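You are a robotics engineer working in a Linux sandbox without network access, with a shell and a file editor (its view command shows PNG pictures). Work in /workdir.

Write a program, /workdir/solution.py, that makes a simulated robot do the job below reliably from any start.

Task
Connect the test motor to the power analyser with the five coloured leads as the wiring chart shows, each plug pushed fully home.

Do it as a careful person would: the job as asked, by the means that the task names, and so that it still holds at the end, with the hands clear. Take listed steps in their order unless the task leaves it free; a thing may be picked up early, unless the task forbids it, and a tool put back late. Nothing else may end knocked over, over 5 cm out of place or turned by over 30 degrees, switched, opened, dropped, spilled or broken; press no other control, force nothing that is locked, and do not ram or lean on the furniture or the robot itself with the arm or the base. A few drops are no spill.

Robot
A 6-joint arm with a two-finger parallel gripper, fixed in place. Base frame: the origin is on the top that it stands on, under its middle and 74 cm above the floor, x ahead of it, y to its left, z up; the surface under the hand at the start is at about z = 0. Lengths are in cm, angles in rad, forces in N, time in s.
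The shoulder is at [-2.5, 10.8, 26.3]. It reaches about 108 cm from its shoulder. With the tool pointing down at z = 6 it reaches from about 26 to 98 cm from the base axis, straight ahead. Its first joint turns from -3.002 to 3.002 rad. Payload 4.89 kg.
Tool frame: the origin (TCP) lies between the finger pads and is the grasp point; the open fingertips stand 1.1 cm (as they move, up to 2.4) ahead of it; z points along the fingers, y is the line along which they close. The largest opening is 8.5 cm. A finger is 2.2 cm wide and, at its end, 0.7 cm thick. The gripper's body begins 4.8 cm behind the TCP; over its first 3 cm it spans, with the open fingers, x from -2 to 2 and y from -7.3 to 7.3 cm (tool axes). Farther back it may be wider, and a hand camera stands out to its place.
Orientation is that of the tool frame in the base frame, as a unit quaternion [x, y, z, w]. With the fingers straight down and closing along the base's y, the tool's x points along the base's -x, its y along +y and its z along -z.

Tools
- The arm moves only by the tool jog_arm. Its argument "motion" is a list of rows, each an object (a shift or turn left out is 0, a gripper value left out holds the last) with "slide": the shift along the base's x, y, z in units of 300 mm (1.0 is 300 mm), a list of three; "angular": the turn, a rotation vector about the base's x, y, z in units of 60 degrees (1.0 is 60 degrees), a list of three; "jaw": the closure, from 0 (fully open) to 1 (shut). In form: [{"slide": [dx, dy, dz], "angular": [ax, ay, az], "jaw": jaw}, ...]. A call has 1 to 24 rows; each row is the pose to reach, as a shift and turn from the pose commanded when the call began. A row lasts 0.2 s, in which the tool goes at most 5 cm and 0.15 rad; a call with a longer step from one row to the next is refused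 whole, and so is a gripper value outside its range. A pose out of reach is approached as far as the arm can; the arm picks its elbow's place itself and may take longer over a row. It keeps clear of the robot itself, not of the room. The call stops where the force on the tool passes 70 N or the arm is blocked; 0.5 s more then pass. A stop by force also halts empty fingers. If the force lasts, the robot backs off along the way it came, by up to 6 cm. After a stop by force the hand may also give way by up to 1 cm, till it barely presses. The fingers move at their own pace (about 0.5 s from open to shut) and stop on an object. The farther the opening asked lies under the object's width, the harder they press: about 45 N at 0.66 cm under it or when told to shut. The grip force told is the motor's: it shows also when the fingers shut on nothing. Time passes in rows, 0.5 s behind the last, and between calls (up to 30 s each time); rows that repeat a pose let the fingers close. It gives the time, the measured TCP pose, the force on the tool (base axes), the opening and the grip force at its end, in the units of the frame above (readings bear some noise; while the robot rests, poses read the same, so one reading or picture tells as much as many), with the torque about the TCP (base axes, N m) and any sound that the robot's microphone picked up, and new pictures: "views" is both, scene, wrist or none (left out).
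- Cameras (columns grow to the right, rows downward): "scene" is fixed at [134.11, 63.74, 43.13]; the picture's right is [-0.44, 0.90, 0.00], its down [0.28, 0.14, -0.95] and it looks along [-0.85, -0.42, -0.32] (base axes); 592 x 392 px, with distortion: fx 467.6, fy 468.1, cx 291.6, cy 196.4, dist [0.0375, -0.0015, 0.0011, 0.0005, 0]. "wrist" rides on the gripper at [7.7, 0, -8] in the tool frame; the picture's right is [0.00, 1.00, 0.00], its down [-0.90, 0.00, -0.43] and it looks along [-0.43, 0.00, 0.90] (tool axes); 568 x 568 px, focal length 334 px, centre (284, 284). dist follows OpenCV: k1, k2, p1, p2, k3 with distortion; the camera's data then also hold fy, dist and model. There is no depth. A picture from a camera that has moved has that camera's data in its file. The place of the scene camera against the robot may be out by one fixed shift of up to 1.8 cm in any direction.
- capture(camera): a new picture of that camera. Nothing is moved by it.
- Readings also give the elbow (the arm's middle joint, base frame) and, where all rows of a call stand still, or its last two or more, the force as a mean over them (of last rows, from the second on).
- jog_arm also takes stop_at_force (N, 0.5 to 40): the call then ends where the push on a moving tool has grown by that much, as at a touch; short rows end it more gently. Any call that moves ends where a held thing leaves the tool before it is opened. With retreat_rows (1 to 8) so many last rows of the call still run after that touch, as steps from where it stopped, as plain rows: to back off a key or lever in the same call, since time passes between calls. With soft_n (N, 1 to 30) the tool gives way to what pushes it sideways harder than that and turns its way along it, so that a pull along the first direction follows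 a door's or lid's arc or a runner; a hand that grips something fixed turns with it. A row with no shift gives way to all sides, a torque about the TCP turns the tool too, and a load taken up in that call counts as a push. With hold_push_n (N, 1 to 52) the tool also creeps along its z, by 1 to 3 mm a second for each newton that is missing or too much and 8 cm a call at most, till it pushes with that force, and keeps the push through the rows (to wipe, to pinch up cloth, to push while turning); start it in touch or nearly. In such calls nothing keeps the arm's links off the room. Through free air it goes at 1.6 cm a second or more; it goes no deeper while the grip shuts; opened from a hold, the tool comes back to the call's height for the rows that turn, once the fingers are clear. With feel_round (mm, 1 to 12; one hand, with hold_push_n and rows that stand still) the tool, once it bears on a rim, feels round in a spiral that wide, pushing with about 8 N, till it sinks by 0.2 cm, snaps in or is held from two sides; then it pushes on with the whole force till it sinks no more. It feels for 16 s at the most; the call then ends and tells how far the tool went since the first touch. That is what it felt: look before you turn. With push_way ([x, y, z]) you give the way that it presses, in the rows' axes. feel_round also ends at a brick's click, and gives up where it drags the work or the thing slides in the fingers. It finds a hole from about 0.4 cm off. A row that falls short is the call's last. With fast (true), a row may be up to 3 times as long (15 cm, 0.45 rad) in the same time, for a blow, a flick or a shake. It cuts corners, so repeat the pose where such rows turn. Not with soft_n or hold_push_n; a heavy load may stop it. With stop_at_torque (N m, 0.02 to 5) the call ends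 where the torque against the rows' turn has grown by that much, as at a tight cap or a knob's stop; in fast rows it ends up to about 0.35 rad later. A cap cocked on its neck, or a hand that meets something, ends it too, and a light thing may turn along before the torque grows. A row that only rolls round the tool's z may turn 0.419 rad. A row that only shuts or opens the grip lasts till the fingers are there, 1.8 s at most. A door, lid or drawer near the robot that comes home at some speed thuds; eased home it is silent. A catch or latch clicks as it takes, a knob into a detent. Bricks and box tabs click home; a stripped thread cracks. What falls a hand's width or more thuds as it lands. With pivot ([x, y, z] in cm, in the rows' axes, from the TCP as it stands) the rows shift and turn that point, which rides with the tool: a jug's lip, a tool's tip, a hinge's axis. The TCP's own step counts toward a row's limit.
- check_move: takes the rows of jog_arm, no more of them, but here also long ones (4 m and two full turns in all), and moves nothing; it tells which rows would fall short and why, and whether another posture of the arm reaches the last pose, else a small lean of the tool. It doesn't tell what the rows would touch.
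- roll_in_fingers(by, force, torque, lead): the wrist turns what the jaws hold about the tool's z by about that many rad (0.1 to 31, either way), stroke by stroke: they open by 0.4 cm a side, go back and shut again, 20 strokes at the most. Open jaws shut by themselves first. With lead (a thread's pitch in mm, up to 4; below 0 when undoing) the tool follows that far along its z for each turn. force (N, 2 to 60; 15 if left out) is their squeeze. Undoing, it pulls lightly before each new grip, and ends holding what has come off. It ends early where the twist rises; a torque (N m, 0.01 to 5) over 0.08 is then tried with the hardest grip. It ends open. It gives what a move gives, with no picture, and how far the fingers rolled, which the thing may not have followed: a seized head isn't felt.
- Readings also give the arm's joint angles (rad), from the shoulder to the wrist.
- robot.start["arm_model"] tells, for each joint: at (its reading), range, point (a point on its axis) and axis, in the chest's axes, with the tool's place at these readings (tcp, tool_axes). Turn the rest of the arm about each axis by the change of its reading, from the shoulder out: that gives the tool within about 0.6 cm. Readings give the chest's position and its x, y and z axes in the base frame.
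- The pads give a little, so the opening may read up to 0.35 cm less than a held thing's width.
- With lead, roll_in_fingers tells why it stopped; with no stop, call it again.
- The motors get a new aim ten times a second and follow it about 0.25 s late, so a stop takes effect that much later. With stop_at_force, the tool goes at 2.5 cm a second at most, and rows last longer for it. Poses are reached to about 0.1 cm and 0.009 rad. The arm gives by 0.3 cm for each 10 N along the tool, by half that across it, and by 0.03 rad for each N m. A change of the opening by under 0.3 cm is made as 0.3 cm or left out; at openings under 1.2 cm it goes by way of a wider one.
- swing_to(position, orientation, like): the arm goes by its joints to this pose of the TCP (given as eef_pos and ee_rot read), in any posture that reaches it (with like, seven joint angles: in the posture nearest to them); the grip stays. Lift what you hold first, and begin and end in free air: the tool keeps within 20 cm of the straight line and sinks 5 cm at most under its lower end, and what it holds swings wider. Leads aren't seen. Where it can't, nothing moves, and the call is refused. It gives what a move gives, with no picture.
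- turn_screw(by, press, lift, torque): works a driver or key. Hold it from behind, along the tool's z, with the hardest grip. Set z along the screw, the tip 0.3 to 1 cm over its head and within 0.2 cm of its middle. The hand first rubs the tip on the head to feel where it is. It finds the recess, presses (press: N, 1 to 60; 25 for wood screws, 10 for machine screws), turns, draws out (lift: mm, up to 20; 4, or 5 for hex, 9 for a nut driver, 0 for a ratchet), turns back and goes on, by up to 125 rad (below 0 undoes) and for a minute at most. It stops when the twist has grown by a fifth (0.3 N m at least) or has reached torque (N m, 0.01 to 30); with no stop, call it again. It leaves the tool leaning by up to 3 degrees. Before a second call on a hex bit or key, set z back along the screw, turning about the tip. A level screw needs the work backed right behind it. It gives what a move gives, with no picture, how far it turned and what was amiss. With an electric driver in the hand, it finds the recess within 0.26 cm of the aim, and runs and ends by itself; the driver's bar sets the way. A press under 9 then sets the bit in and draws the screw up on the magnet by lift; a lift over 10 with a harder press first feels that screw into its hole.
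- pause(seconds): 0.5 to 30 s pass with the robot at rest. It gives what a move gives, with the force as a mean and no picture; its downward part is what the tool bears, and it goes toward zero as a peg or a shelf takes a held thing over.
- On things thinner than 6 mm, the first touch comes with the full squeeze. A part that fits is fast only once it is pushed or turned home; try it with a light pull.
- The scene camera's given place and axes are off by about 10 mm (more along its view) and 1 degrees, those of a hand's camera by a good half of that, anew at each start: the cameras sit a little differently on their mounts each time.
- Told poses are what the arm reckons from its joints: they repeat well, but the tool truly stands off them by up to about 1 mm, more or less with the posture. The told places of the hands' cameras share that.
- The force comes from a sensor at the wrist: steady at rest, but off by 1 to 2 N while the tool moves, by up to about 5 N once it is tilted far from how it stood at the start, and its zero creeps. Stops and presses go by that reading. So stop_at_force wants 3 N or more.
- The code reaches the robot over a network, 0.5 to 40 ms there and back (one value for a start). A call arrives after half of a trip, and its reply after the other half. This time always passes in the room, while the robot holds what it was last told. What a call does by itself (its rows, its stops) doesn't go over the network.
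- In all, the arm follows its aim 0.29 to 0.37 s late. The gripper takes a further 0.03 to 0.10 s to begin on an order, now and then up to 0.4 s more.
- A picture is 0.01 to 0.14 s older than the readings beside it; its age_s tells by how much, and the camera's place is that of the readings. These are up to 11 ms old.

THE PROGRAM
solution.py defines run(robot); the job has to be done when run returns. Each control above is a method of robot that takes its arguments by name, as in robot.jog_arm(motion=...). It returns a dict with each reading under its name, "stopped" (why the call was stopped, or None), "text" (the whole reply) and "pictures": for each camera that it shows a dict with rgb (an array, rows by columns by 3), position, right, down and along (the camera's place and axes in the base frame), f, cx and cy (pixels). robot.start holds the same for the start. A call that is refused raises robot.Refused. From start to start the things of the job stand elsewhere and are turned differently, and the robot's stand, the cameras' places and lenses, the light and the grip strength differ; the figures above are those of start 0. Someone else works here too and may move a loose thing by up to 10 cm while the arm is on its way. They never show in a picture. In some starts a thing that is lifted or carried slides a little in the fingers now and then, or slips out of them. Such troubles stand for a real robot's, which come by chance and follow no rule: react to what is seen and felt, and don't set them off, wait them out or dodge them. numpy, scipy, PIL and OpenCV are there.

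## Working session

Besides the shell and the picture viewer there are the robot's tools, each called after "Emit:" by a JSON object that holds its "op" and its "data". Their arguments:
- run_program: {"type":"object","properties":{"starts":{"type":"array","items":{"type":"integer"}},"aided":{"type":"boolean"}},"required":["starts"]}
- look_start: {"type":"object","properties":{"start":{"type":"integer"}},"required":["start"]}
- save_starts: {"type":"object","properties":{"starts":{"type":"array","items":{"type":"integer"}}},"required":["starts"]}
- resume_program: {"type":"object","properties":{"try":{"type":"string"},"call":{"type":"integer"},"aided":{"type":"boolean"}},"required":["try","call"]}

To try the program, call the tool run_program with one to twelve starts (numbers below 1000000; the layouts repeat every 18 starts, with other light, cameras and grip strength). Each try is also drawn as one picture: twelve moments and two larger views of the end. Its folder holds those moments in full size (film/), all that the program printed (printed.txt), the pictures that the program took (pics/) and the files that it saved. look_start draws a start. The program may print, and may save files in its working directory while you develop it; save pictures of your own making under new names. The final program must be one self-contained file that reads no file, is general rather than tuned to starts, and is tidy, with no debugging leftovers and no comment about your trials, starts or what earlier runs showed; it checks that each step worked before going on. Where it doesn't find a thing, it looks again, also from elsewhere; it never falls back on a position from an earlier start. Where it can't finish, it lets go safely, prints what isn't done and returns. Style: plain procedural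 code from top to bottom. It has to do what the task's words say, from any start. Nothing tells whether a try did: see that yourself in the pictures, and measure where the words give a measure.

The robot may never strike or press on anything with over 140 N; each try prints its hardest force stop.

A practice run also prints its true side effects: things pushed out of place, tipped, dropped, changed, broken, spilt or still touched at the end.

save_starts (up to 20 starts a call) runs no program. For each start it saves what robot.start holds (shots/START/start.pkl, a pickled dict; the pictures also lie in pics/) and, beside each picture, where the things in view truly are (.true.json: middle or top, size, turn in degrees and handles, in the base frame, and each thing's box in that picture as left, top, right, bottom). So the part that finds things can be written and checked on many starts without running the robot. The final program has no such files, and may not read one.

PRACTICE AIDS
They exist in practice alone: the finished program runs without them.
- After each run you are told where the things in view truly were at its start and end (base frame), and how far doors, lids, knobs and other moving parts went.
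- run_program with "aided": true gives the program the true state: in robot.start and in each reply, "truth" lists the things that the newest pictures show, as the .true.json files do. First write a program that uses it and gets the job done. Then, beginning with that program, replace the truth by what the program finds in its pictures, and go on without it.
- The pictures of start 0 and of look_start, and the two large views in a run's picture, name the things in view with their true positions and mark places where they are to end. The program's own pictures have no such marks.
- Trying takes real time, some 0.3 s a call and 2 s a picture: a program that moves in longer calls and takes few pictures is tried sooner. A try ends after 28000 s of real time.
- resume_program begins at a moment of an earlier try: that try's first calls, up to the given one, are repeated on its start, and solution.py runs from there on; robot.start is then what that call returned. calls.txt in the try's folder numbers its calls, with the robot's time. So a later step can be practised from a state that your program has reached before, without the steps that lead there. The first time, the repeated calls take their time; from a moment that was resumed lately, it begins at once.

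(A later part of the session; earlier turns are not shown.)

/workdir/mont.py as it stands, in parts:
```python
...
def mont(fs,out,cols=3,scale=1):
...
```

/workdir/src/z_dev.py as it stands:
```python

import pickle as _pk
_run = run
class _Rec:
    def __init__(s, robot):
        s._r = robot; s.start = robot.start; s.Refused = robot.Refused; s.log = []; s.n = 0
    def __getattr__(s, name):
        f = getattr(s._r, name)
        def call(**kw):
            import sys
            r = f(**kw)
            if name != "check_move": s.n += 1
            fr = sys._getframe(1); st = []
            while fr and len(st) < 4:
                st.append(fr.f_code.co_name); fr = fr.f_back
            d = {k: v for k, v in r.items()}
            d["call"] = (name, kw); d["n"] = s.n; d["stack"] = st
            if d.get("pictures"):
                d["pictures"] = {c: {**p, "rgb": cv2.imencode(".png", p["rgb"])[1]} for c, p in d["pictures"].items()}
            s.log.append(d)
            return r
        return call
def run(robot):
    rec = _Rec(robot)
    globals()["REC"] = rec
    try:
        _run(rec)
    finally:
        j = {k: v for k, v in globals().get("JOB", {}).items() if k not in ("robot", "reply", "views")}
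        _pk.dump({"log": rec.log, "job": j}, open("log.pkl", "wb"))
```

View /workdir/v/a.png

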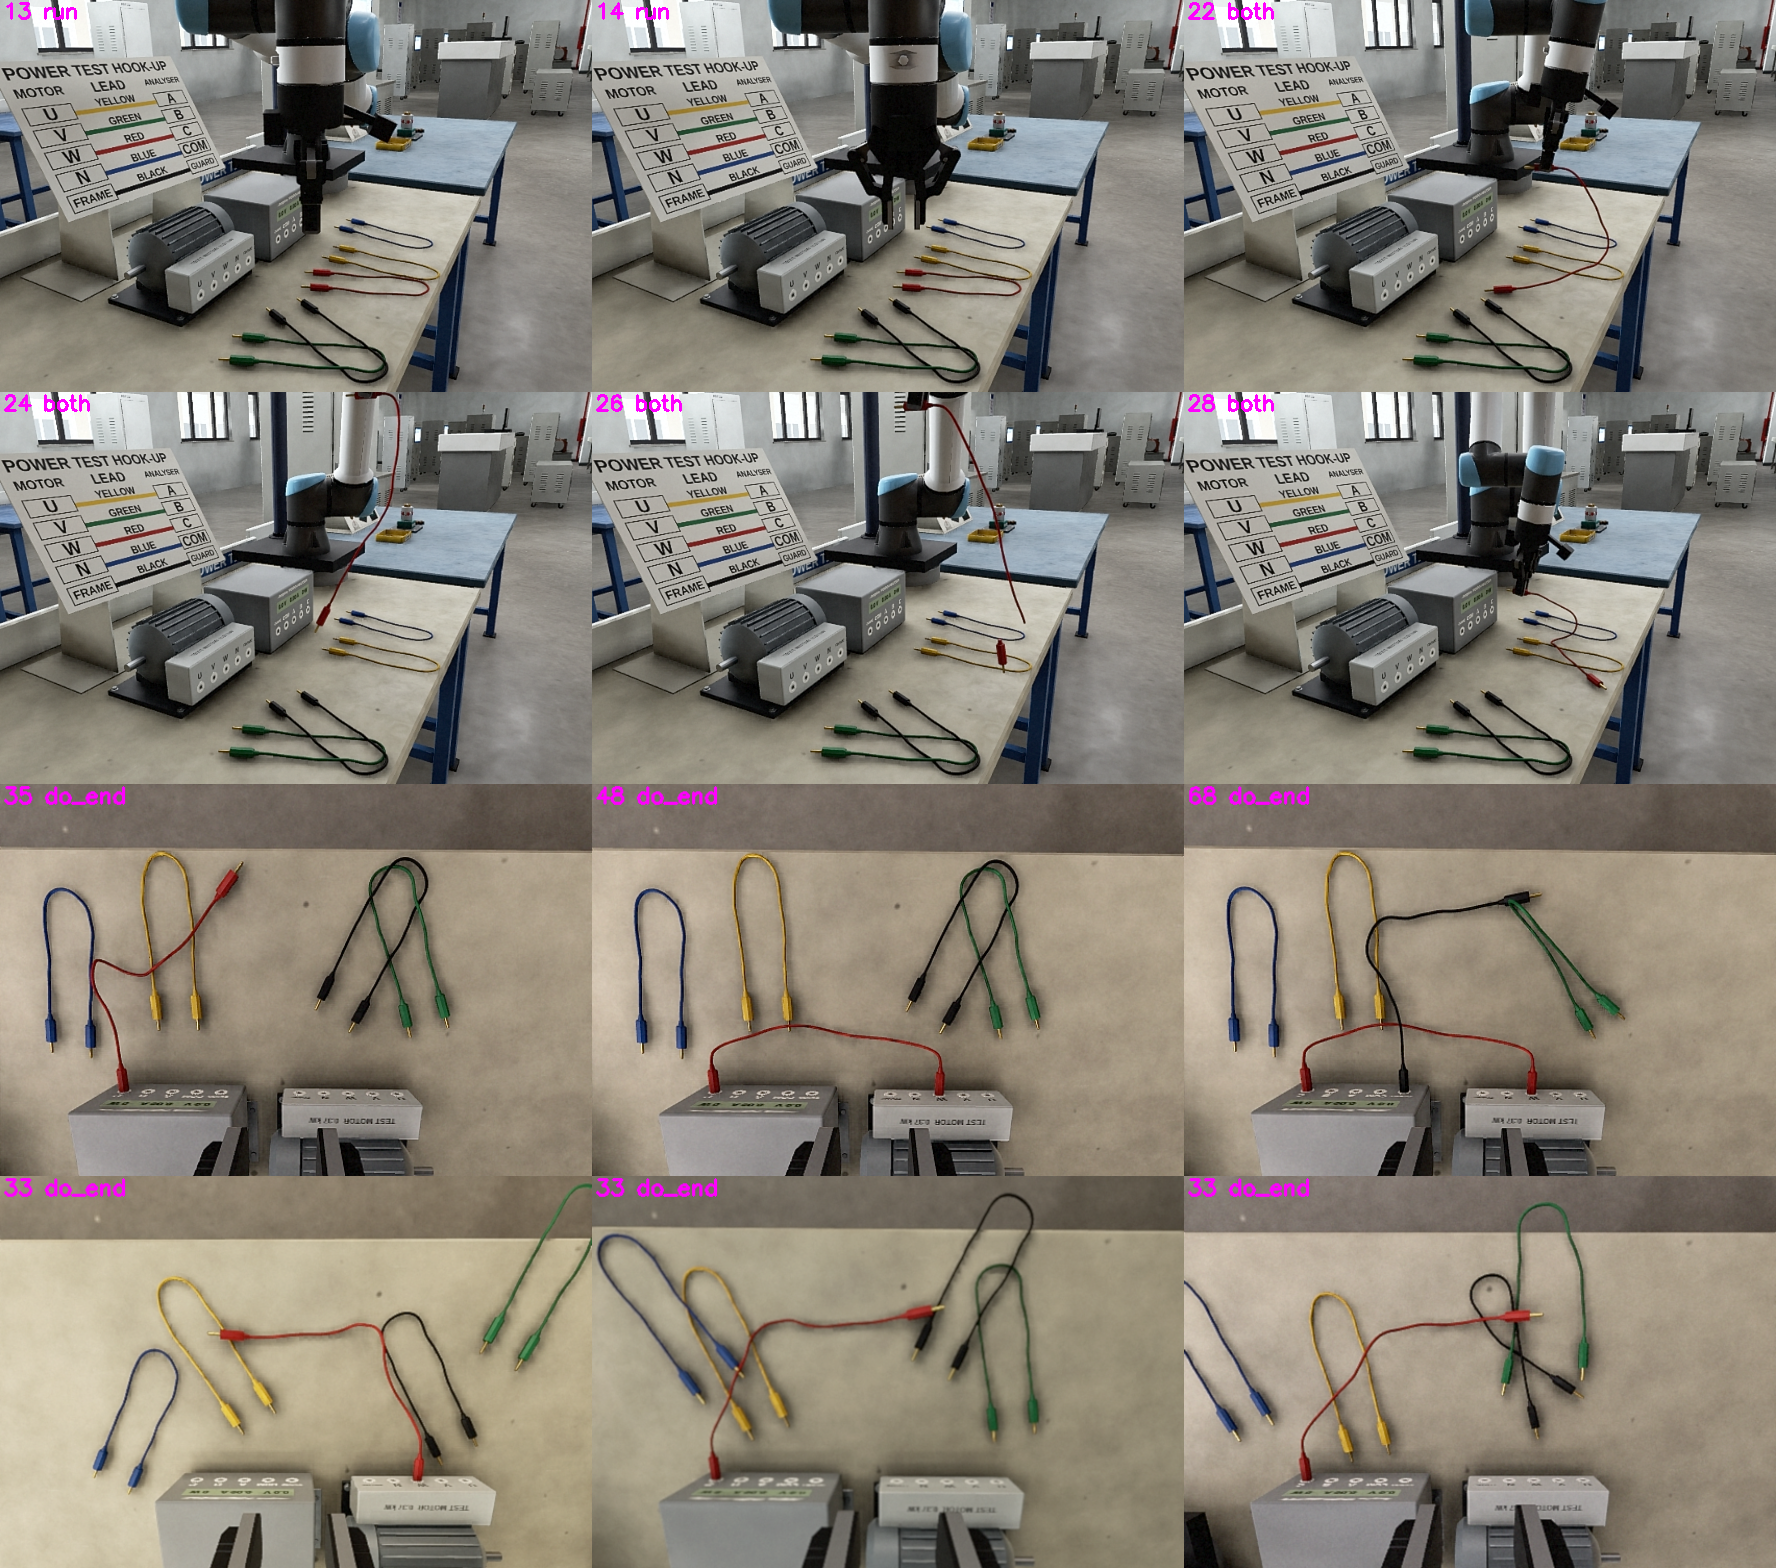

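```bash
cd /workdir && ls && cat build.sh && cat src/a_head.py src/b_move.py src/c_plugs.py
```

```text
__pycache__
base.py
build.sh
dv.py
e1.py
geo.py
mont.py
pics
runs
shots
solution.py
src
start0
t1.py
t2.py
t3.py
t4.py
t5.py
t6.py
t7.py
v
cd /workdir; cat src/[a-y]_*.py src/z_dev.py > solution.py; python3 -m py_compile solution.py
"""Wire the test motor to the power analyser with the five coloured leads.

Lengths are in cm, angles in rad.  A hand pose is [x, y, z, heading, lean]: the TCP, the
direction in which a held pin points, and how far the fingers lean that way from straight
down.  A plug pose is [x, y, z, heading, pitch] of the middle of its body.
"""
import cv2
import numpy as np
from scipy.optimize import least_squares
from scipy.spatial.transform import Rotation

# The wiring chart, and the socket labels from left to right as one faces each panel.
CHART = {"yellow": ("U", "A"), "green": ("V", "B"), "red": ("W", "C"),
         "blue": ("N", "COM"), "black": ("FRAME", "GUARD")}
MOTOR_LABELS = ("U", "V", "W", "N", "FRAME")
ANALYSER_LABELS = ("GUARD", "COM", "A", "B", "C")

SOCKET_PITCH, SOCKET_HEIGHT = 3.6, 4.57
BODY_HALF, BODY_RADIUS, PIN_LENGTH, PIN_RADIUS, LYING_HEIGHT = 1.7, 0.67, 1.6, 0.2, 0.65
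CAMERA_IN_TOOL = np.array([7.7, 0.0, -8.0])
CAMERA_AXES_IN_TOOL = np.array([[0, -0.9026, -0.4305], [1, 0, 0], [0, -0.4305, 0.9026]])
WRIST_OFFSET, WRIST_RANGE = 12.7, 2.95
UP = np.array([0.0, 0.0, 1.0])


# ---------------------------------------------------------------- geometry

def wrap(angle):
    return (angle + np.pi) % (2 * np.pi) - np.pi


def unit(v):
    return v / np.maximum(np.linalg.norm(v, axis=-1, keepdims=True), 1e-9)


def direction(heading, pitch=0.0):
    heading, pitch = np.broadcast_arrays(heading, pitch)
    return np.stack([np.cos(heading) * np.cos(pitch), np.sin(heading) * np.cos(pitch), np.sin(pitch)], -1)


def tool_axes(heading, lean):
    x, z = -direction(heading, lean), direction(heading, lean - np.pi / 2)
    return np.column_stack([x, np.cross(z, x), z])


def camera(view, mount):
    """Place and axes of the hand camera, corrected by the calibrated mount."""
    place = view["tcp"] + view["tool"] @ (CAMERA_IN_TOOL + mount[:3])
    return place, view["tool"] @ CAMERA_AXES_IN_TOOL @ Rotation.from_rotvec(mount[3:]).as_matrix()


def project(view, mount, points):
    place, axes = camera(view, mount)
    local = (points - place) @ axes
    return local[..., :2] / np.maximum(local[..., 2:], 0.1) * view["f"] + view["centre"]


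def on_level(view, mount, pixels, height):
    """Where the rays through these pixels meet a level plane."""
    place, axes = camera(view, mount)
    flat = (np.asarray(pixels, float) - view["centre"]) / view["f"]
    rays = np.concatenate([flat, np.ones_like(flat[..., :1])], -1) @ axes.T
    return place + rays * ((height - place[2]) / np.minimum(rays[..., 2:], -1e-3))


def sample(image, pixels):
    grid = pixels.reshape(-1, pixels.shape[-2], 2).astype(np.float32)
    return cv2.remap(image, grid[..., 0], grid[..., 1], cv2.INTER_LINEAR).reshape(pixels.shape[:-1] + image.shape[2:])


def peaks(image, size, least):
    """Pixels of the local maxima, strongest first."""
    rows, cols = np.nonzero((image >= cv2.dilate(image, np.ones((size, size)))) & (image > least))
    return np.column_stack([cols, rows])[np.argsort(-image[rows, cols])]


def ramp(value, low, high):
    return np.clip((value - low) / (high - low), 0, 1)


def make_view(reply):
    picture = reply["pictures"]["wrist"]
    axes = np.column_stack([picture["right"], picture["down"], picture["along"]])
    rgb = picture["rgb"].astype(np.float32)
    rows, cols = np.indices(rgb.shape[:2])
    gap = max(reply["width"] / 2 - 0.8, 0) * picture["f"] / 12
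    clear = (rows < 308) | ((np.abs(cols - picture["cx"]) < gap) & (rows < 510))
    tint = np.log((rgb[:308, :, 2] + 2) / (rgb[:308, :, 0] + 2))
    return {"bench_tint": np.percentile(tint, 35), "rgb": rgb, "grey": rgb.mean(2), "f": picture["f"], "clear": clear.astype(np.float32),
            "centre": np.array([picture["cx"], picture["cy"]]), "tcp": np.array(reply["eef_pos"], float),
            "tool": Rotation.from_matrix(axes @ CAMERA_AXES_IN_TOOL.T).as_matrix(), "masks": {}}


# ---------------------------------------------------------------- moving

def base_turn(job, point):
    """Angle of the arm's first joint when the hand hangs over this point."""
    reach = point[:2] - job["axis"]
    return np.arctan2(reach[1], reach[0]) - np.arcsin(min(WRIST_OFFSET / np.linalg.norm(reach), 1))


def wrist_heading(job, point, heading):
    """The heading, give or take whole turns, that the wrist can take over this point."""
    turn = base_turn(job, point)
    return turn + np.clip(wrap(heading - turn), -WRIST_RANGE, WRIST_RANGE)


def take_reading(job, reply):
    axes = Rotation.from_quat(reply["ee_rot"]).as_matrix()
    near = reply["joint angles"][0] - reply["joint angles"][-1]
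    heading = near + wrap(np.arctan2(-axes[0, 1], axes[1, 1]) - near)
    job["reply"], job["axes"] = reply, axes
    job["pose"] = np.array([*reply["eef_pos"], heading, np.arcsin(axes[:, 2] @ direction(heading))])


def jaw_for(opening):
    return float(np.clip(1 - opening / 8.5, 0, 1))


def move(job, poses, opening=None, settle=0, step=4.5, look=False, **options):
    """Go through the hand poses in straight lines; returns a view if asked to look."""
    path, last = [], job["pose"]
    for pose in poses:
        pose = np.array(pose, float)
        pose[3] = wrist_heading(job, pose, pose[3])
        change = pose - last
        rows = int(np.ceil(max(np.linalg.norm(change[:3]) / step, np.hypot(*change[3:]) / 0.135, 1)))
        path += [last + change * (i + 1) / rows for i in range(rows)]
        last = pose
    path += [last] * settle
    while path:
        part, path = path[:24], path[24:]
        motion = [{"slide": ((p[:3] - job["pose"][:3]) / 30).tolist(),
                   "angular": (Rotation.from_matrix(tool_axes(*p[3:]) @ job["axes"].T).as_rotvec() * 3 / np.pi).tolist()}
                  for p in part]
        if opening is not None:
            motion[0]["jaw"] = jaw_for(opening)
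        if look and not path:
            options["views"] = "wrist"
        take_reading(job, job["robot"].jog_arm(motion=motion, **options))
        if job["reply"]["stopped"]:
            break
    if look:
        return make_view(job["reply"] if job["reply"].get("pictures") else
                         {**job["reply"], "pictures": job["robot"].capture(camera="wrist")["pictures"]})
    return None


def look_from(job, *poses, opening=None):
    return move(job, poses, opening=opening, settle=2, look=True)


# ---------------------------------------------------------------- seeing plugs

def colour_mask(view, colour):
    """How much each pixel looks like a lead of this colour, from 0 to 1."""
    if not view["masks"]:
        r, g, b = cv2.split(cv2.GaussianBlur(view["rgb"], (0, 0), 0.6))
        masks = {"yellow": ramp((np.minimum(r, 1.25 * g) - b) / (r + 12), 0.40, 0.62),
                 "red": ramp((r - np.maximum(g, b)) / (r + 12), 0.30, 0.58),
                 "green": ramp((g - np.maximum(r, 0.8 * b)) / (g + 12), 0.08, 0.28),
                 "blue": ramp((b - np.maximum(r, g)) / (b + 12), 0.08, 0.28)}
        # Shadows keep the bench's warm tint, while black plastic is neutral or very dark.
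        bright = np.maximum(np.maximum(r, g), b)
        small = cv2.resize(bright, None, fx=0.25, fy=0.25, interpolation=cv2.INTER_AREA).astype(np.uint8)
        around = cv2.resize(cv2.medianBlur(cv2.morphologyEx(small, cv2.MORPH_CLOSE, np.ones((31, 31))), 15), r.shape[::-1])
        shade = bright / (around + 5.0)
        soft = cv2.GaussianBlur(view["rgb"], (0, 0), 1.1)
        tint = np.log((soft[..., 2] + 2) / (soft[..., 0] + 2))
        tint -= view["bench_tint"]
        masks["black"] = ramp(shade - 1.1 * np.clip(tint, -0.05, 0.28), 0.26, 0.10) * (1 - np.max(list(masks.values()), 0))
        view["masks"] = {name: mask.astype(np.float32) for name, mask in masks.items()}
    return view["masks"][colour]


def outline(poses, place, margin):
    """Points just inside and just outside each plug's silhouette: [poses, points, 3] twice."""
    axis = direction(poses[:, 3], poses[:, 4])[:, None]
    sight = unit(poses[:, None, :3] - place)
    side = unit(np.cross(axis, sight))
    facing = np.sum(axis * sight, -1, keepdims=True)
    onward = np.cross(axis, side) * np.where(facing >= 0, 1, -1)
    marks = [(t, s * BODY_RADIUS, 0, 0, s) for t in np.linspace(-1.5, 1.5, 8) for s in (-1, 1)]
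    marks += [(-BODY_HALF - t, s * (0.45 - 0.15 * t), 0, 0, s) for t in (0.55, 0.85) for s in (-1, 1)]
    marks += [(BODY_HALF, s * BODY_RADIUS * c, BODY_RADIUS * np.sqrt(1 - c * c), 1, 0)
              for c in (0.45, 0.6, 0.75) for s in (-1, 1)]
    marks += [(-BODY_HALF, s * BODY_RADIUS * c, -BODY_RADIUS * np.sqrt(1 - c * c), -1, 0)
              for c in (0.8, 0.9) for s in (-1, 1)]
    along, across, round_, out_along, out_across = np.array(marks).T[:, None, :, None]
    edge = poses[:, None, :3] + along * axis + across * side + round_ * onward
    normal = out_along * unit(axis - facing * sight) + out_across * side
    return edge - margin * normal, edge + margin * normal


def plug_score(view, mount, colour, poses, margin):
    """How well plugs at these poses explain the picture, from about 0 to 1."""
    mask = colour_mask(view, colour)
    place = camera(view, mount)[0]
    inner, outer = (project(view, mount, p) for p in outline(poses, place, margin))
    axis = direction(poses[:, 3], poses[:, 4])[:, None]
    spine = project(view, mount, poses[:, None, :3] + np.linspace(-2.9, 1.4, 10)[:, None] * axis)
    pin = project(view, mount, poses[:, None, :3] + np.array([[2.7], [2.9], [3.1]]) * axis)
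    edges = np.mean((sample(mask, inner) - sample(mask, outer)) * sample(view["clear"], inner), 1)
    filled = np.mean(sample(mask, spine) * sample(view["clear"], spine), 1)
    ended = 1 - np.mean(sample(mask, pin), 1) * (colour != "yellow")
    return 0.7 * edges + 0.3 * filled * (0.5 + 0.5 * ended)


def climb(score, start, spread, rounds=10, crowd=160):
    """Cross-entropy search; score(candidates, share of the way still to go) is maximised."""
    rng = np.random.default_rng(0)
    best, spread = np.array(start, float), np.array(spread, float)
    noise = rng.normal(size=(crowd, len(best))) * spread
    for i in range(rounds):
        tried = best + noise
        elite = tried[np.argsort(-score(tried, 1 - i / (rounds - 1)))[:crowd // 8]]
        noise = rng.normal(size=(crowd, len(elite))) @ (elite - 0.7 * elite.mean(0) - 0.3 * best) * 1.15 / np.sqrt(len(elite))
        best = elite.mean(0)
    return best, score(best[None], 0.0)[0]


def margin_for(view, mount, point, coarse):
    pixel = np.linalg.norm(point[:3] - camera(view, mount)[0]) / view["f"]
    return min(max(1.5 * pixel, 0.09) + 0.2 * coarse, 0.32)


def find_plugs(view, mount, colour, height=LYING_HEIGHT):
    """All level plugs of one colour in a picture, as (score, pose), best first."""
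    mask = colour_mask(view, colour) * view["clear"]
    scale = view["f"] / max(camera(view, mount)[0][2] - height, 8) * 0.8
    blobs = cv2.GaussianBlur(mask, (0, 0), 0.45 * scale) - cv2.GaussianBlur(mask, (0, 0), 1.5 * scale)
    turns, shifts = np.meshgrid(np.radians(np.arange(0, 360, 10)), np.linspace(-1.6, 1.6, 9))
    found = []
    for pixel in peaks(blobs, int(1.2 * scale) | 1, 0.15)[:40]:
        point = on_level(view, mount, pixel, height)
        if np.linalg.norm(point - view["tcp"]) > 100 or any(np.linalg.norm(point - p[:3]) < 0.8 for _, p in found):
            continue
        poses = np.column_stack([point + shifts.reshape(-1, 1) * direction(turns.ravel()), turns.ravel(), 0 * turns.ravel()])
        scores = plug_score(view, mount, colour, poses, 0.32)
        if scores.max() < 0.4:
            continue
        first = poses[scores.argmax()]
        for start in (first, first + [0, 0, 0, np.pi, 0]):
            pose, score = climb(lambda p, coarse: plug_score(view, mount, colour, p, margin_for(view, mount, point, coarse)),
                                start, [0.25, 0.25, 0, 0.1, 0], rounds=7, crowd=80)
            found.append((score, pose))
    kept = []
    for score, pose in sorted(found, key=lambda f: -f[0]):
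        offsets = [pose[:3] - p[:3] for _, p in kept]
        if score > 0.45 and all(np.linalg.norm(np.cross(d, direction(p[3]))) > 1.0 or np.linalg.norm(d) > 3.0
                                for d, (_, p) in zip(offsets, kept)):
            kept.append((score, pose))
    return kept
```

```bash
cd /workdir && cat src/d_panels.py src/e_main.py src/z_dev.py dv.py mont.py
```

```text
# ---------------------------------------------------------------- seeing sockets

def ring_match(view, mount, centre, heading, reach):
    """Best fit of a socket's white ring within reach of a point on a panel: (score, point)."""
    per_cm, rightward = 20, direction(heading - np.pi / 2)
    half = int((reach + 1.15) * per_cm)
    steps = np.arange(-half, half + 1) / per_cm
    patch = sample(view["grey"], project(view, mount, centre + steps[None, :, None] * rightward + steps[:, None, None] * UP))
    radius = np.hypot(*np.meshgrid(*[np.arange(-23, 24) / per_cm] * 2))
    ring = ramp(radius, 0.38, 0.52) - 0.6 * ramp(radius, 0.83, 0.97) - 0.5 * ramp(radius, 0.3, 0.15)
    match = cv2.matchTemplate(patch, ring.astype(np.float32), cv2.TM_CCOEFF_NORMED, mask=(radius < 1.15).astype(np.float32))
    match = np.nan_to_num(match, nan=0, posinf=0, neginf=0)
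    inner = match[1:-1, 1:-1]
    i, j = np.add(np.unravel_index(inner.argmax(), inner.shape), 1)
    fine = [np.clip(0.5 * (a - c) / min(a - 2 * b + c, -1e-6), -1, 1) for a, b, c in (match[i - 1:i + 2, j], match[i, j - 1:j + 2])]
    rise, shift = (np.array([i, j]) + fine - (len(match) - 1) / 2) / per_cm
    return match[i, j], centre + shift * rightward + rise * UP


def row_sockets(row):
    """The five socket mouths, left to right, of a row [x, y, z, heading]."""
    return row[:3] + np.arange(-2, 3)[:, None] * SOCKET_PITCH * direction(row[3] - np.pi / 2)


def find_rows(view, mount, heading):
    """Rows of five sockets in a picture taken from roughly in front of them."""
    grey = np.log(view["grey"] + 10)
    holes = (cv2.GaussianBlur(grey, (0, 0), 4.0) - cv2.GaussianBlur(grey, (0, 0), 1.6)) * view["clear"]
    rings = []
    for point in on_level(view, mount, peaks(holes, 7, 0.05)[:900], SOCKET_HEIGHT):
        if np.linalg.norm(point - view["tcp"]) < 55:
            score, centre = ring_match(view, mount, point, heading, 0.25)
            if score > 0.62:
                rings.append((score, on_level(view, mount, project(view, mount, centre), SOCKET_HEIGHT)))
    points, rows = np.array([point for _, point in rings]), []
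    for i, j in np.ndindex(len(rings), len(rings)):
        span = points[j] - points[i]
        row = np.array([*(points[i] + points[j]) / 2, np.arctan2(span[1], span[0]) + np.pi / 2])
        if abs(np.linalg.norm(span) - 4 * SOCKET_PITCH) < 1.2 and np.cos(row[3] - heading) > 0.6:
            gaps = np.linalg.norm(row_sockets(row)[:, None] - points, axis=2)
            if np.sum(gaps.min(1) < 0.7) == 5:
                rows.append((sum(rings[k][0] for k in gaps.argmin(1)), row))
    kept = []
    for _, row in sorted(rows, key=lambda r: -r[0]):
        if all(np.linalg.norm(row[:3] - other[:3]) > 12 for other in kept):
            kept.append(row)
    return kept


def fit_rows(views, mount, rows, reach):
    """Fit the socket rows and the camera's mount to the rings in all these views together."""
    seen = []
    for view in views:
        for r, row in enumerate(rows):
            for k, socket in enumerate(row_sockets(row)):
                rim = project(view, mount, socket + np.array([[1, 1, 1], [-1, 1, -1], [1, -1, -1], [-1, -1, 1]]) * 0.7)
                if sample(view["clear"], rim).min() > 0.9:
                    score, centre = ring_match(view, mount, socket, row[3], reach)
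                    if score > 0.72:
                        seen.append((view, r, k, project(view, mount, centre)))

    def errors(x):
        sockets = [row_sockets(row) for row in x[6:].reshape(-1, 4)]
        misses = [project(view, x[:6], sockets[r][k]) - pixel for view, r, k, pixel in seen]
        return np.concatenate(misses + [x[:3] / 1.0, x[3:6] / 0.02, (x[8::4] - SOCKET_HEIGHT) / 1.0])

    fit = least_squares(errors, np.concatenate([mount, *rows]), loss="soft_l1", x_scale="jac")
    return fit.x[:6], list(fit.x[6:].reshape(-1, 4)), len(seen), np.sqrt(np.mean(fit.fun[:2 * len(seen)] ** 2))


def display_greenness(view, mount, row):
    """The analyser has a green display over its sockets; the motor has none."""
    r, g, b = sample(view["rgb"], project(view, mount, row_sockets(row) + 5.2 * UP)).T
    return np.median((g - b) / (g + 10) + (g - r) / (g + 10))


def facing_pose(point, heading, back, height, lean):
    return np.array([*(point - back * direction(heading))[:2], height, heading, lean])


def guess_front(job, view):
    """Middle and mean heading of the plugs in a picture: the leads lie in front of the panels."""
    poses = np.array([pose for colour in CHART for score, pose in find_plugs(view, job["mount"], colour)[:2]
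                      if score > 0.68 and has_pin(view, job["mount"], pose)])
    if len(poses) < 4:
        return None
    mean = direction(poses[:, 3]).mean(0)
    return np.median(poses[:, :3], 0), np.arctan2(mean[1], mean[0])


def has_pin(view, mount, pose):
    axis = direction(pose[3], pose[4])
    spots = pose[:3] + np.linspace(2.2, 3.1, 4)[:, None, None] * axis + np.linspace(-0.25, 0.25, 5)[:, None] * direction(pose[3] + np.pi / 2)
    r, g, b = np.moveaxis(sample(view["rgb"], project(view, mount, spots)), -1, 0)
    beside = pose[:3] + 2.8 * axis + np.array([[-1.0], [-0.8], [0.8], [1.0]]) * direction(pose[3] + np.pi / 2)
    r0, g0, b0 = np.median(sample(view["rgb"], project(view, mount, beside)), 0)
    warmth = (np.minimum(r, 1.25 * g) - b) / (r + 12) - (min(r0, 1.25 * g0) - b0) / (r0 + 12)
    return np.mean(warmth.max(1)) > 0.04


def find_panels(job):
    """Find both socket rows and calibrate the hand camera on them."""
    move(job, [[*job["pose"][:2], 52, *job["pose"][3:]]], opening=8.5)
    for over in ([55, 0], [55, 25], [55, -25], [75, 0], [40, 0]):
        front = guess_front(job, look_from(job, [*over, 52, 0, -0.2]))
        if front is None:
            continue
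        front = guess_front(job, look_from(job, facing_pose(*front, 0, 50, -0.1))) or front
        middle, heading = front
        for aside, back in ((0, 12), (9, 12), (-9, 12), (0, 18), (0, 5)):
            view = look_from(job, facing_pose(middle + aside * direction(heading - np.pi / 2), heading, back, 26, 0.45))
            rows = find_rows(view, job["mount"], heading)[:2]
            if len(rows) == 2 and calibrate(job, view, rows):
                return True
            if rows:
                heading = rows[0][3]
        move(job, [[*job["pose"][:2], 52, *job["pose"][3:]]])
    return False


def calibrate(job, first, rows):
    rows.sort(key=lambda row: display_greenness(first, job["mount"], row))
    views = [first]
    mount, rows, _, _ = fit_rows(views, job["mount"], rows, 0.6)
    for row, other in (rows, rows[::-1]):
        inward = np.sign((other - row)[:3] @ direction(row[3] + np.pi / 2))
        for turn, back, height, lean in ((0.8, 12, 14, 0.1), (0, 7, 8, 0.17), (0, 14, 10, 0.6), (-0.8, 12, 12, 0.35)):
            point = row[:3] - 3 * abs(turn) * direction(row[3])
            views.append(look_from(job, facing_pose(point, row[3] + inward * turn, back, height, lean)))
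        mount, rows, _, _ = fit_rows(views, mount, rows, 1.0)
    mount, rows, count, error = fit_rows(views, mount, rows, 0.3)
    print("calib", mount.round(3), np.round(rows, 3).tolist(), count, round(error, 2), [round(float(display_greenness(first, mount, r)), 2) for r in rows])
    if count < 25 or error > 1.5:
        return False
    job["mount"], job["rows"] = mount, rows
    job["sockets"] = {label: (socket, row[3]) for row, labels in zip(rows, (MOTOR_LABELS, ANALYSER_LABELS))
                      for label, socket in zip(labels, row_sockets(row))}
    return True

LEAN=0.17
def fit_plug(views, mount, colour, pose):
    def score(poses, coarse):
        return np.mean([plug_score(v, mount, colour, poses, margin_for(v, mount, pose, coarse)) for v in views], 0)
    return climb(score, pose, [0.2, 0.2, 0.2, 0.06, 0.06], rounds=12, crowd=200)

def show(job,tag):
    r=job['reply'];print(tag,r['time_s'],r['eef_pos'],job['pose'][3:].round(3),r['ft_force'],r['width'],(r['stopped'] or '')[:60],r['text'].split('heard')[1:])

def both(job): job['robot'].capture(camera='scene')

def do_end(job,colour,label,first):
    m=job['mount'];sock,h=job['sockets'][label];f=direction(h)
    mid=(job["rows"][0] + job["rows"][1]) / 2
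    v=look_from(job,[*job['pose'][:2],16,*job['pose'][3:]], facing_pose(mid[:3]+[5,0,0], h, 10, 44, -0.15),opening=2.6)
    c=[(s,p) for s,p in find_plugs(v,m,colour) if s>0.62 and 0<(mid[:3]-p[:3])@direction(h) and has_pin(v,m,p) and all(np.linalg.norm(p[:2]-q[:2])>5 or abs(wrap(p[3]-h))>0.5 for q in job['done'].get(colour,[]))][:2]
    print(colour,label,[(round(float(s),2),p.round(1).tolist()) for s,p in c])
    if not c: return False
    p=min(c,key=lambda q:np.linalg.norm(q[1][:3]-mid[:3]))[1]
    v1=look_from(job,facing_pose(p[:3],p[3],-3,17,0.0))
    v2=look_from(job,facing_pose(p[:3],p[3],0,9,LEAN))
    p,s=fit_plug([v1,v2],m,colour,p)
    print('fit',p.round(2).tolist(),s)
    g=facing_pose(p[:3],p[3],0.6,2.62,LEAN)
    move(job,[g+[0,0,0.5,0,0]],stop_at_force=8)
    move(job,[g-[0,0,0.3,0,0]],step=0.2,stop_at_force=4);show(job,'touch')
    move(job,[job['pose']+[0,0,0.05,0,0]],opening=0,settle=2,look=True);show(job,'shut')
    if not 1.2<job['reply']['width']<1.45:
        move(job,[job['pose']+[0,0,8,0,0]],opening=2.6);return False
    table=mid[2]-SOCKET_HEIGHT
    off=(np.array([*p[:2],table+0.65])-job['pose'][:3]);ahead=off@direction(job['pose'][3]);dz=off[2]
    pre=facing_pose(sock,h,ahead+BODY_HALF+PIN_LENGTH+0.8,sock[2]-dz,LEAN)
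    if first:
        T=sock-22*f+[28,0,0]
        look_from(job,[*(p[:3]-8*f)[:2],25,*job['pose'][3:]]);show(job,'half');both(job)
        look_from(job,[*(p[:3]-8*f)[:2],52,h,LEAN]);show(job,'top');both(job)
        look_from(job,[*(T+5*f)[:2],50,h,LEAN]);both(job)
        print('T',T)
        move(job,[[*(T+5*f)[:2],44,h,LEAN],[*(pre[:2]-3*f[:2]),12,h,LEAN]],step=2.5);show(job,'laid');both(job)
    else:
        move(job,[[*job['pose'][:2],11,*job['pose'][3:]],[*(pre[:2]-3*f[:2]),11,h,LEAN]],step=3);show(job,'over')
    look_from(job,pre);show(job,'pre')
    def depth(): return (job['pose'][:3]-pre[:3])@f-0.8
    def to(d): return pre+[*((d+0.8)*f),0,0]
    move(job,[to(0.7)],step=0.25,stop_at_force=14);show(job,'in %.2f'%depth())
    ok=not job['reply']['stopped']
    if ok:
        move(job,[to(2.3)],step=0.4,settle=1);show(job,'push %.2f'%depth())
        for i in range(4):
            if job['reply']['ft_force']@-f>40 or (depth()>1.45 and job['reply']['ft_force']@-f>15): break
            take_reading(job,job['robot'].jog_arm(motion=[{'slide':(0.3*f/30).tolist()}]));show(job,'more %.2f'%depth())
        take_reading(job,job['robot'].jog_arm(motion=[{'slide':(-0.5*f/30).tolist()}]));show(job,'ease %.2f'%depth())
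    else:
        move(job,[to(-3)])
    move(job,[job['pose']],opening=2.2,settle=1)
    look_from(job,job['pose']+[0,0,6,0,0])
    job['done'].setdefault(colour,[]).append(sock)
    return ok

def run(robot):
    job = {"robot": robot, "mount": np.zeros(6), "axis": np.array(robot.start["arm_model"]["point"][0][:2]),'done':{}}
    globals()["JOB"] = job
    take_reading(job, robot.start)
    if not find_panels(job):
        print("no panels")
        return
    if abs(robot.start['eef_pos'][0]-43.94)<0.1:
        move(job,[[85,40,25,np.radians(-64),0]],opening=2.6,settle=2,views='scene')
        move(job,[[85,40,25,np.radians(26),0]],opening=2.6,settle=2,views='scene')
    for c in ('red','black'):
        ends=sorted(CHART[c],key=lambda l:job['sockets'][l][0][0])
        if do_end(job,c,ends[0],True): do_end(job,c,ends[1],False)
    mid = (job["rows"][0] + job["rows"][1]) / 2
    look_from(job,[*job['pose'][:2],16,*job['pose'][3:]],facing_pose(mid[:3], job["rows"][0][3], 10, 36, -0.1))

import pickle as _pk
_run = run
class _Rec:
    def __init__(s, robot):
        s._r = robot; s.start = robot.start; s.Refused = robot.Refused; s.log = []; s.n = 0
    def __getattr__(s, name):
        f = getattr(s._r, name)
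        def call(**kw):
            import sys
            r = f(**kw)
            if name != "check_move": s.n += 1
            fr = sys._getframe(1); st = []
            while fr and len(st) < 4:
                st.append(fr.f_code.co_name); fr = fr.f_back
            d = {k: v for k, v in r.items()}
            d["call"] = (name, kw); d["n"] = s.n; d["stack"] = st
            if d.get("pictures"):
                d["pictures"] = {c: {**p, "rgb": cv2.imencode(".png", p["rgb"])[1]} for c, p in d["pictures"].items()}
            s.log.append(d)
            return r
        return call
def run(robot):
    rec = _Rec(robot)
    globals()["REC"] = rec
    try:
        _run(rec)
    finally:
        j = {k: v for k, v in globals().get("JOB", {}).items() if k not in ("robot", "reply", "views")}
        _pk.dump({"log": rec.log, "job": j}, open("log.pkl", "wb"))
import pickle,cv2,numpy as np,sys,glob,time,json
from mont import mont
np.set_printoptions(suppress=True,linewidth=200,precision=2)
def load(run):
    d=pickle.load(open(f'runs/{run}/log.pkl','rb'))
    for r in d['log']:
        for c,p in (r.get('pictures') or {}).items(): p['rgb']=cv2.imdecode(p['rgb'],1)
    return d['log'],d['job']
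def pics(L): return [r for r in L if (r.get('pictures') or {}).get('wrist')]
def bgr(r,cam='wrist',gamma=0.8):
    im=r['pictures'][cam]['rgb'][:,:,::-1]
    im=(255*(im/255.)**gamma).astype(np.uint8).copy()
    cv2.putText(im,f"{r['n']} {[s for s in r['stack'] if s not in ('move','look_from')][0]}",(3,18),0,0.7,(255,0,255),2);return im
def lib():
    return ''.join(open(f).read() for f in sorted(glob.glob('src/[a-y]_*.py')))
import sys,cv2,numpy as np
def mont(fs,out,cols=3,scale=1):
    ims=[cv2.imread(f) if isinstance(f,str) else f for f in fs]
    for f,i in zip(fs,ims):
        if isinstance(f,str): cv2.putText(i,f.split('/')[-1][:-4],(3,14),0,0.5,(255,0,255),1)
    H=max(i.shape[0] for i in ims);W=max(i.shape[1] for i in ims)
    ims=[np.pad(i,((0,H-i.shape[0]),(0,W-i.shape[1]),(0,0))) for i in ims]
    while len(ims)%cols: ims.append(ims[0]*0)
    m=np.vstack([np.hstack(ims[i:i+cols]) for i in range(0,len(ims),cols)])
    if scale!=1: m=cv2.resize(m,None,fx=scale,fy=scale,interpolation=cv2.INTER_AREA if scale<1 else cv2.INTER_CUBIC)
    cv2.imwrite(out,m)
if __name__=='__main__': mont(sys.argv[3:],'v/a.png',int(sys.argv[1]),float(sys.argv[2]))
```

```bash
cd /workdir && ls runs/006_start0 runs/006_start0/* | head -60; python3 -c "
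from mont import mont
mont([f'shots/{i}/pics/000_scene.png' for i in (0,3,7,9,13,17)],'v/a.png',3,1)
"; ls shots/0 shots/0/pics
```

```text
runs/006_start0/calls.txt
runs/006_start0/film.png
runs/006_start0/log.pkl
runs/006_start0/printed.txt
runs/006_start0/solution.py

runs/006_start0:
calls.txt
film
film.png
log.pkl
pics
printed.txt
solution.py

runs/006_start0/film:
00_0s.png
01_23s.png
02_36s.png
03_53s.png
04_61s.png
05_71s.png
06_90s.png
07_102s.png
08_122s.png
09_126s.png
10_144s.png
11_168s.png

runs/006_start0/pics:
000_scene.json
000_scene.png
000_wrist.json
000_wrist.png
002_wrist.json
002_wrist.png
003_wrist.json
003_wrist.png
005_wrist.json
005_wrist.png
006_wrist.json
006_wrist.png
008_wrist.json
008_wrist.png
009_wrist.json
009_wrist.png
010_wrist.json
010_wrist.png
012_wrist.json
012_wrist.png
013_wrist.json
013_wrist.png
014_wrist.json
014_wrist.png
016_wrist.json
016_wrist.png
017_scene.json
017_scene.png
018_scene.json
018_scene.png
shots/0:
pics
start.pkl

shots/0/pics:
000_scene.json
000_scene.png
000_scene.true.json
000_wrist.json
000_wrist.png
000_wrist.true.json
```

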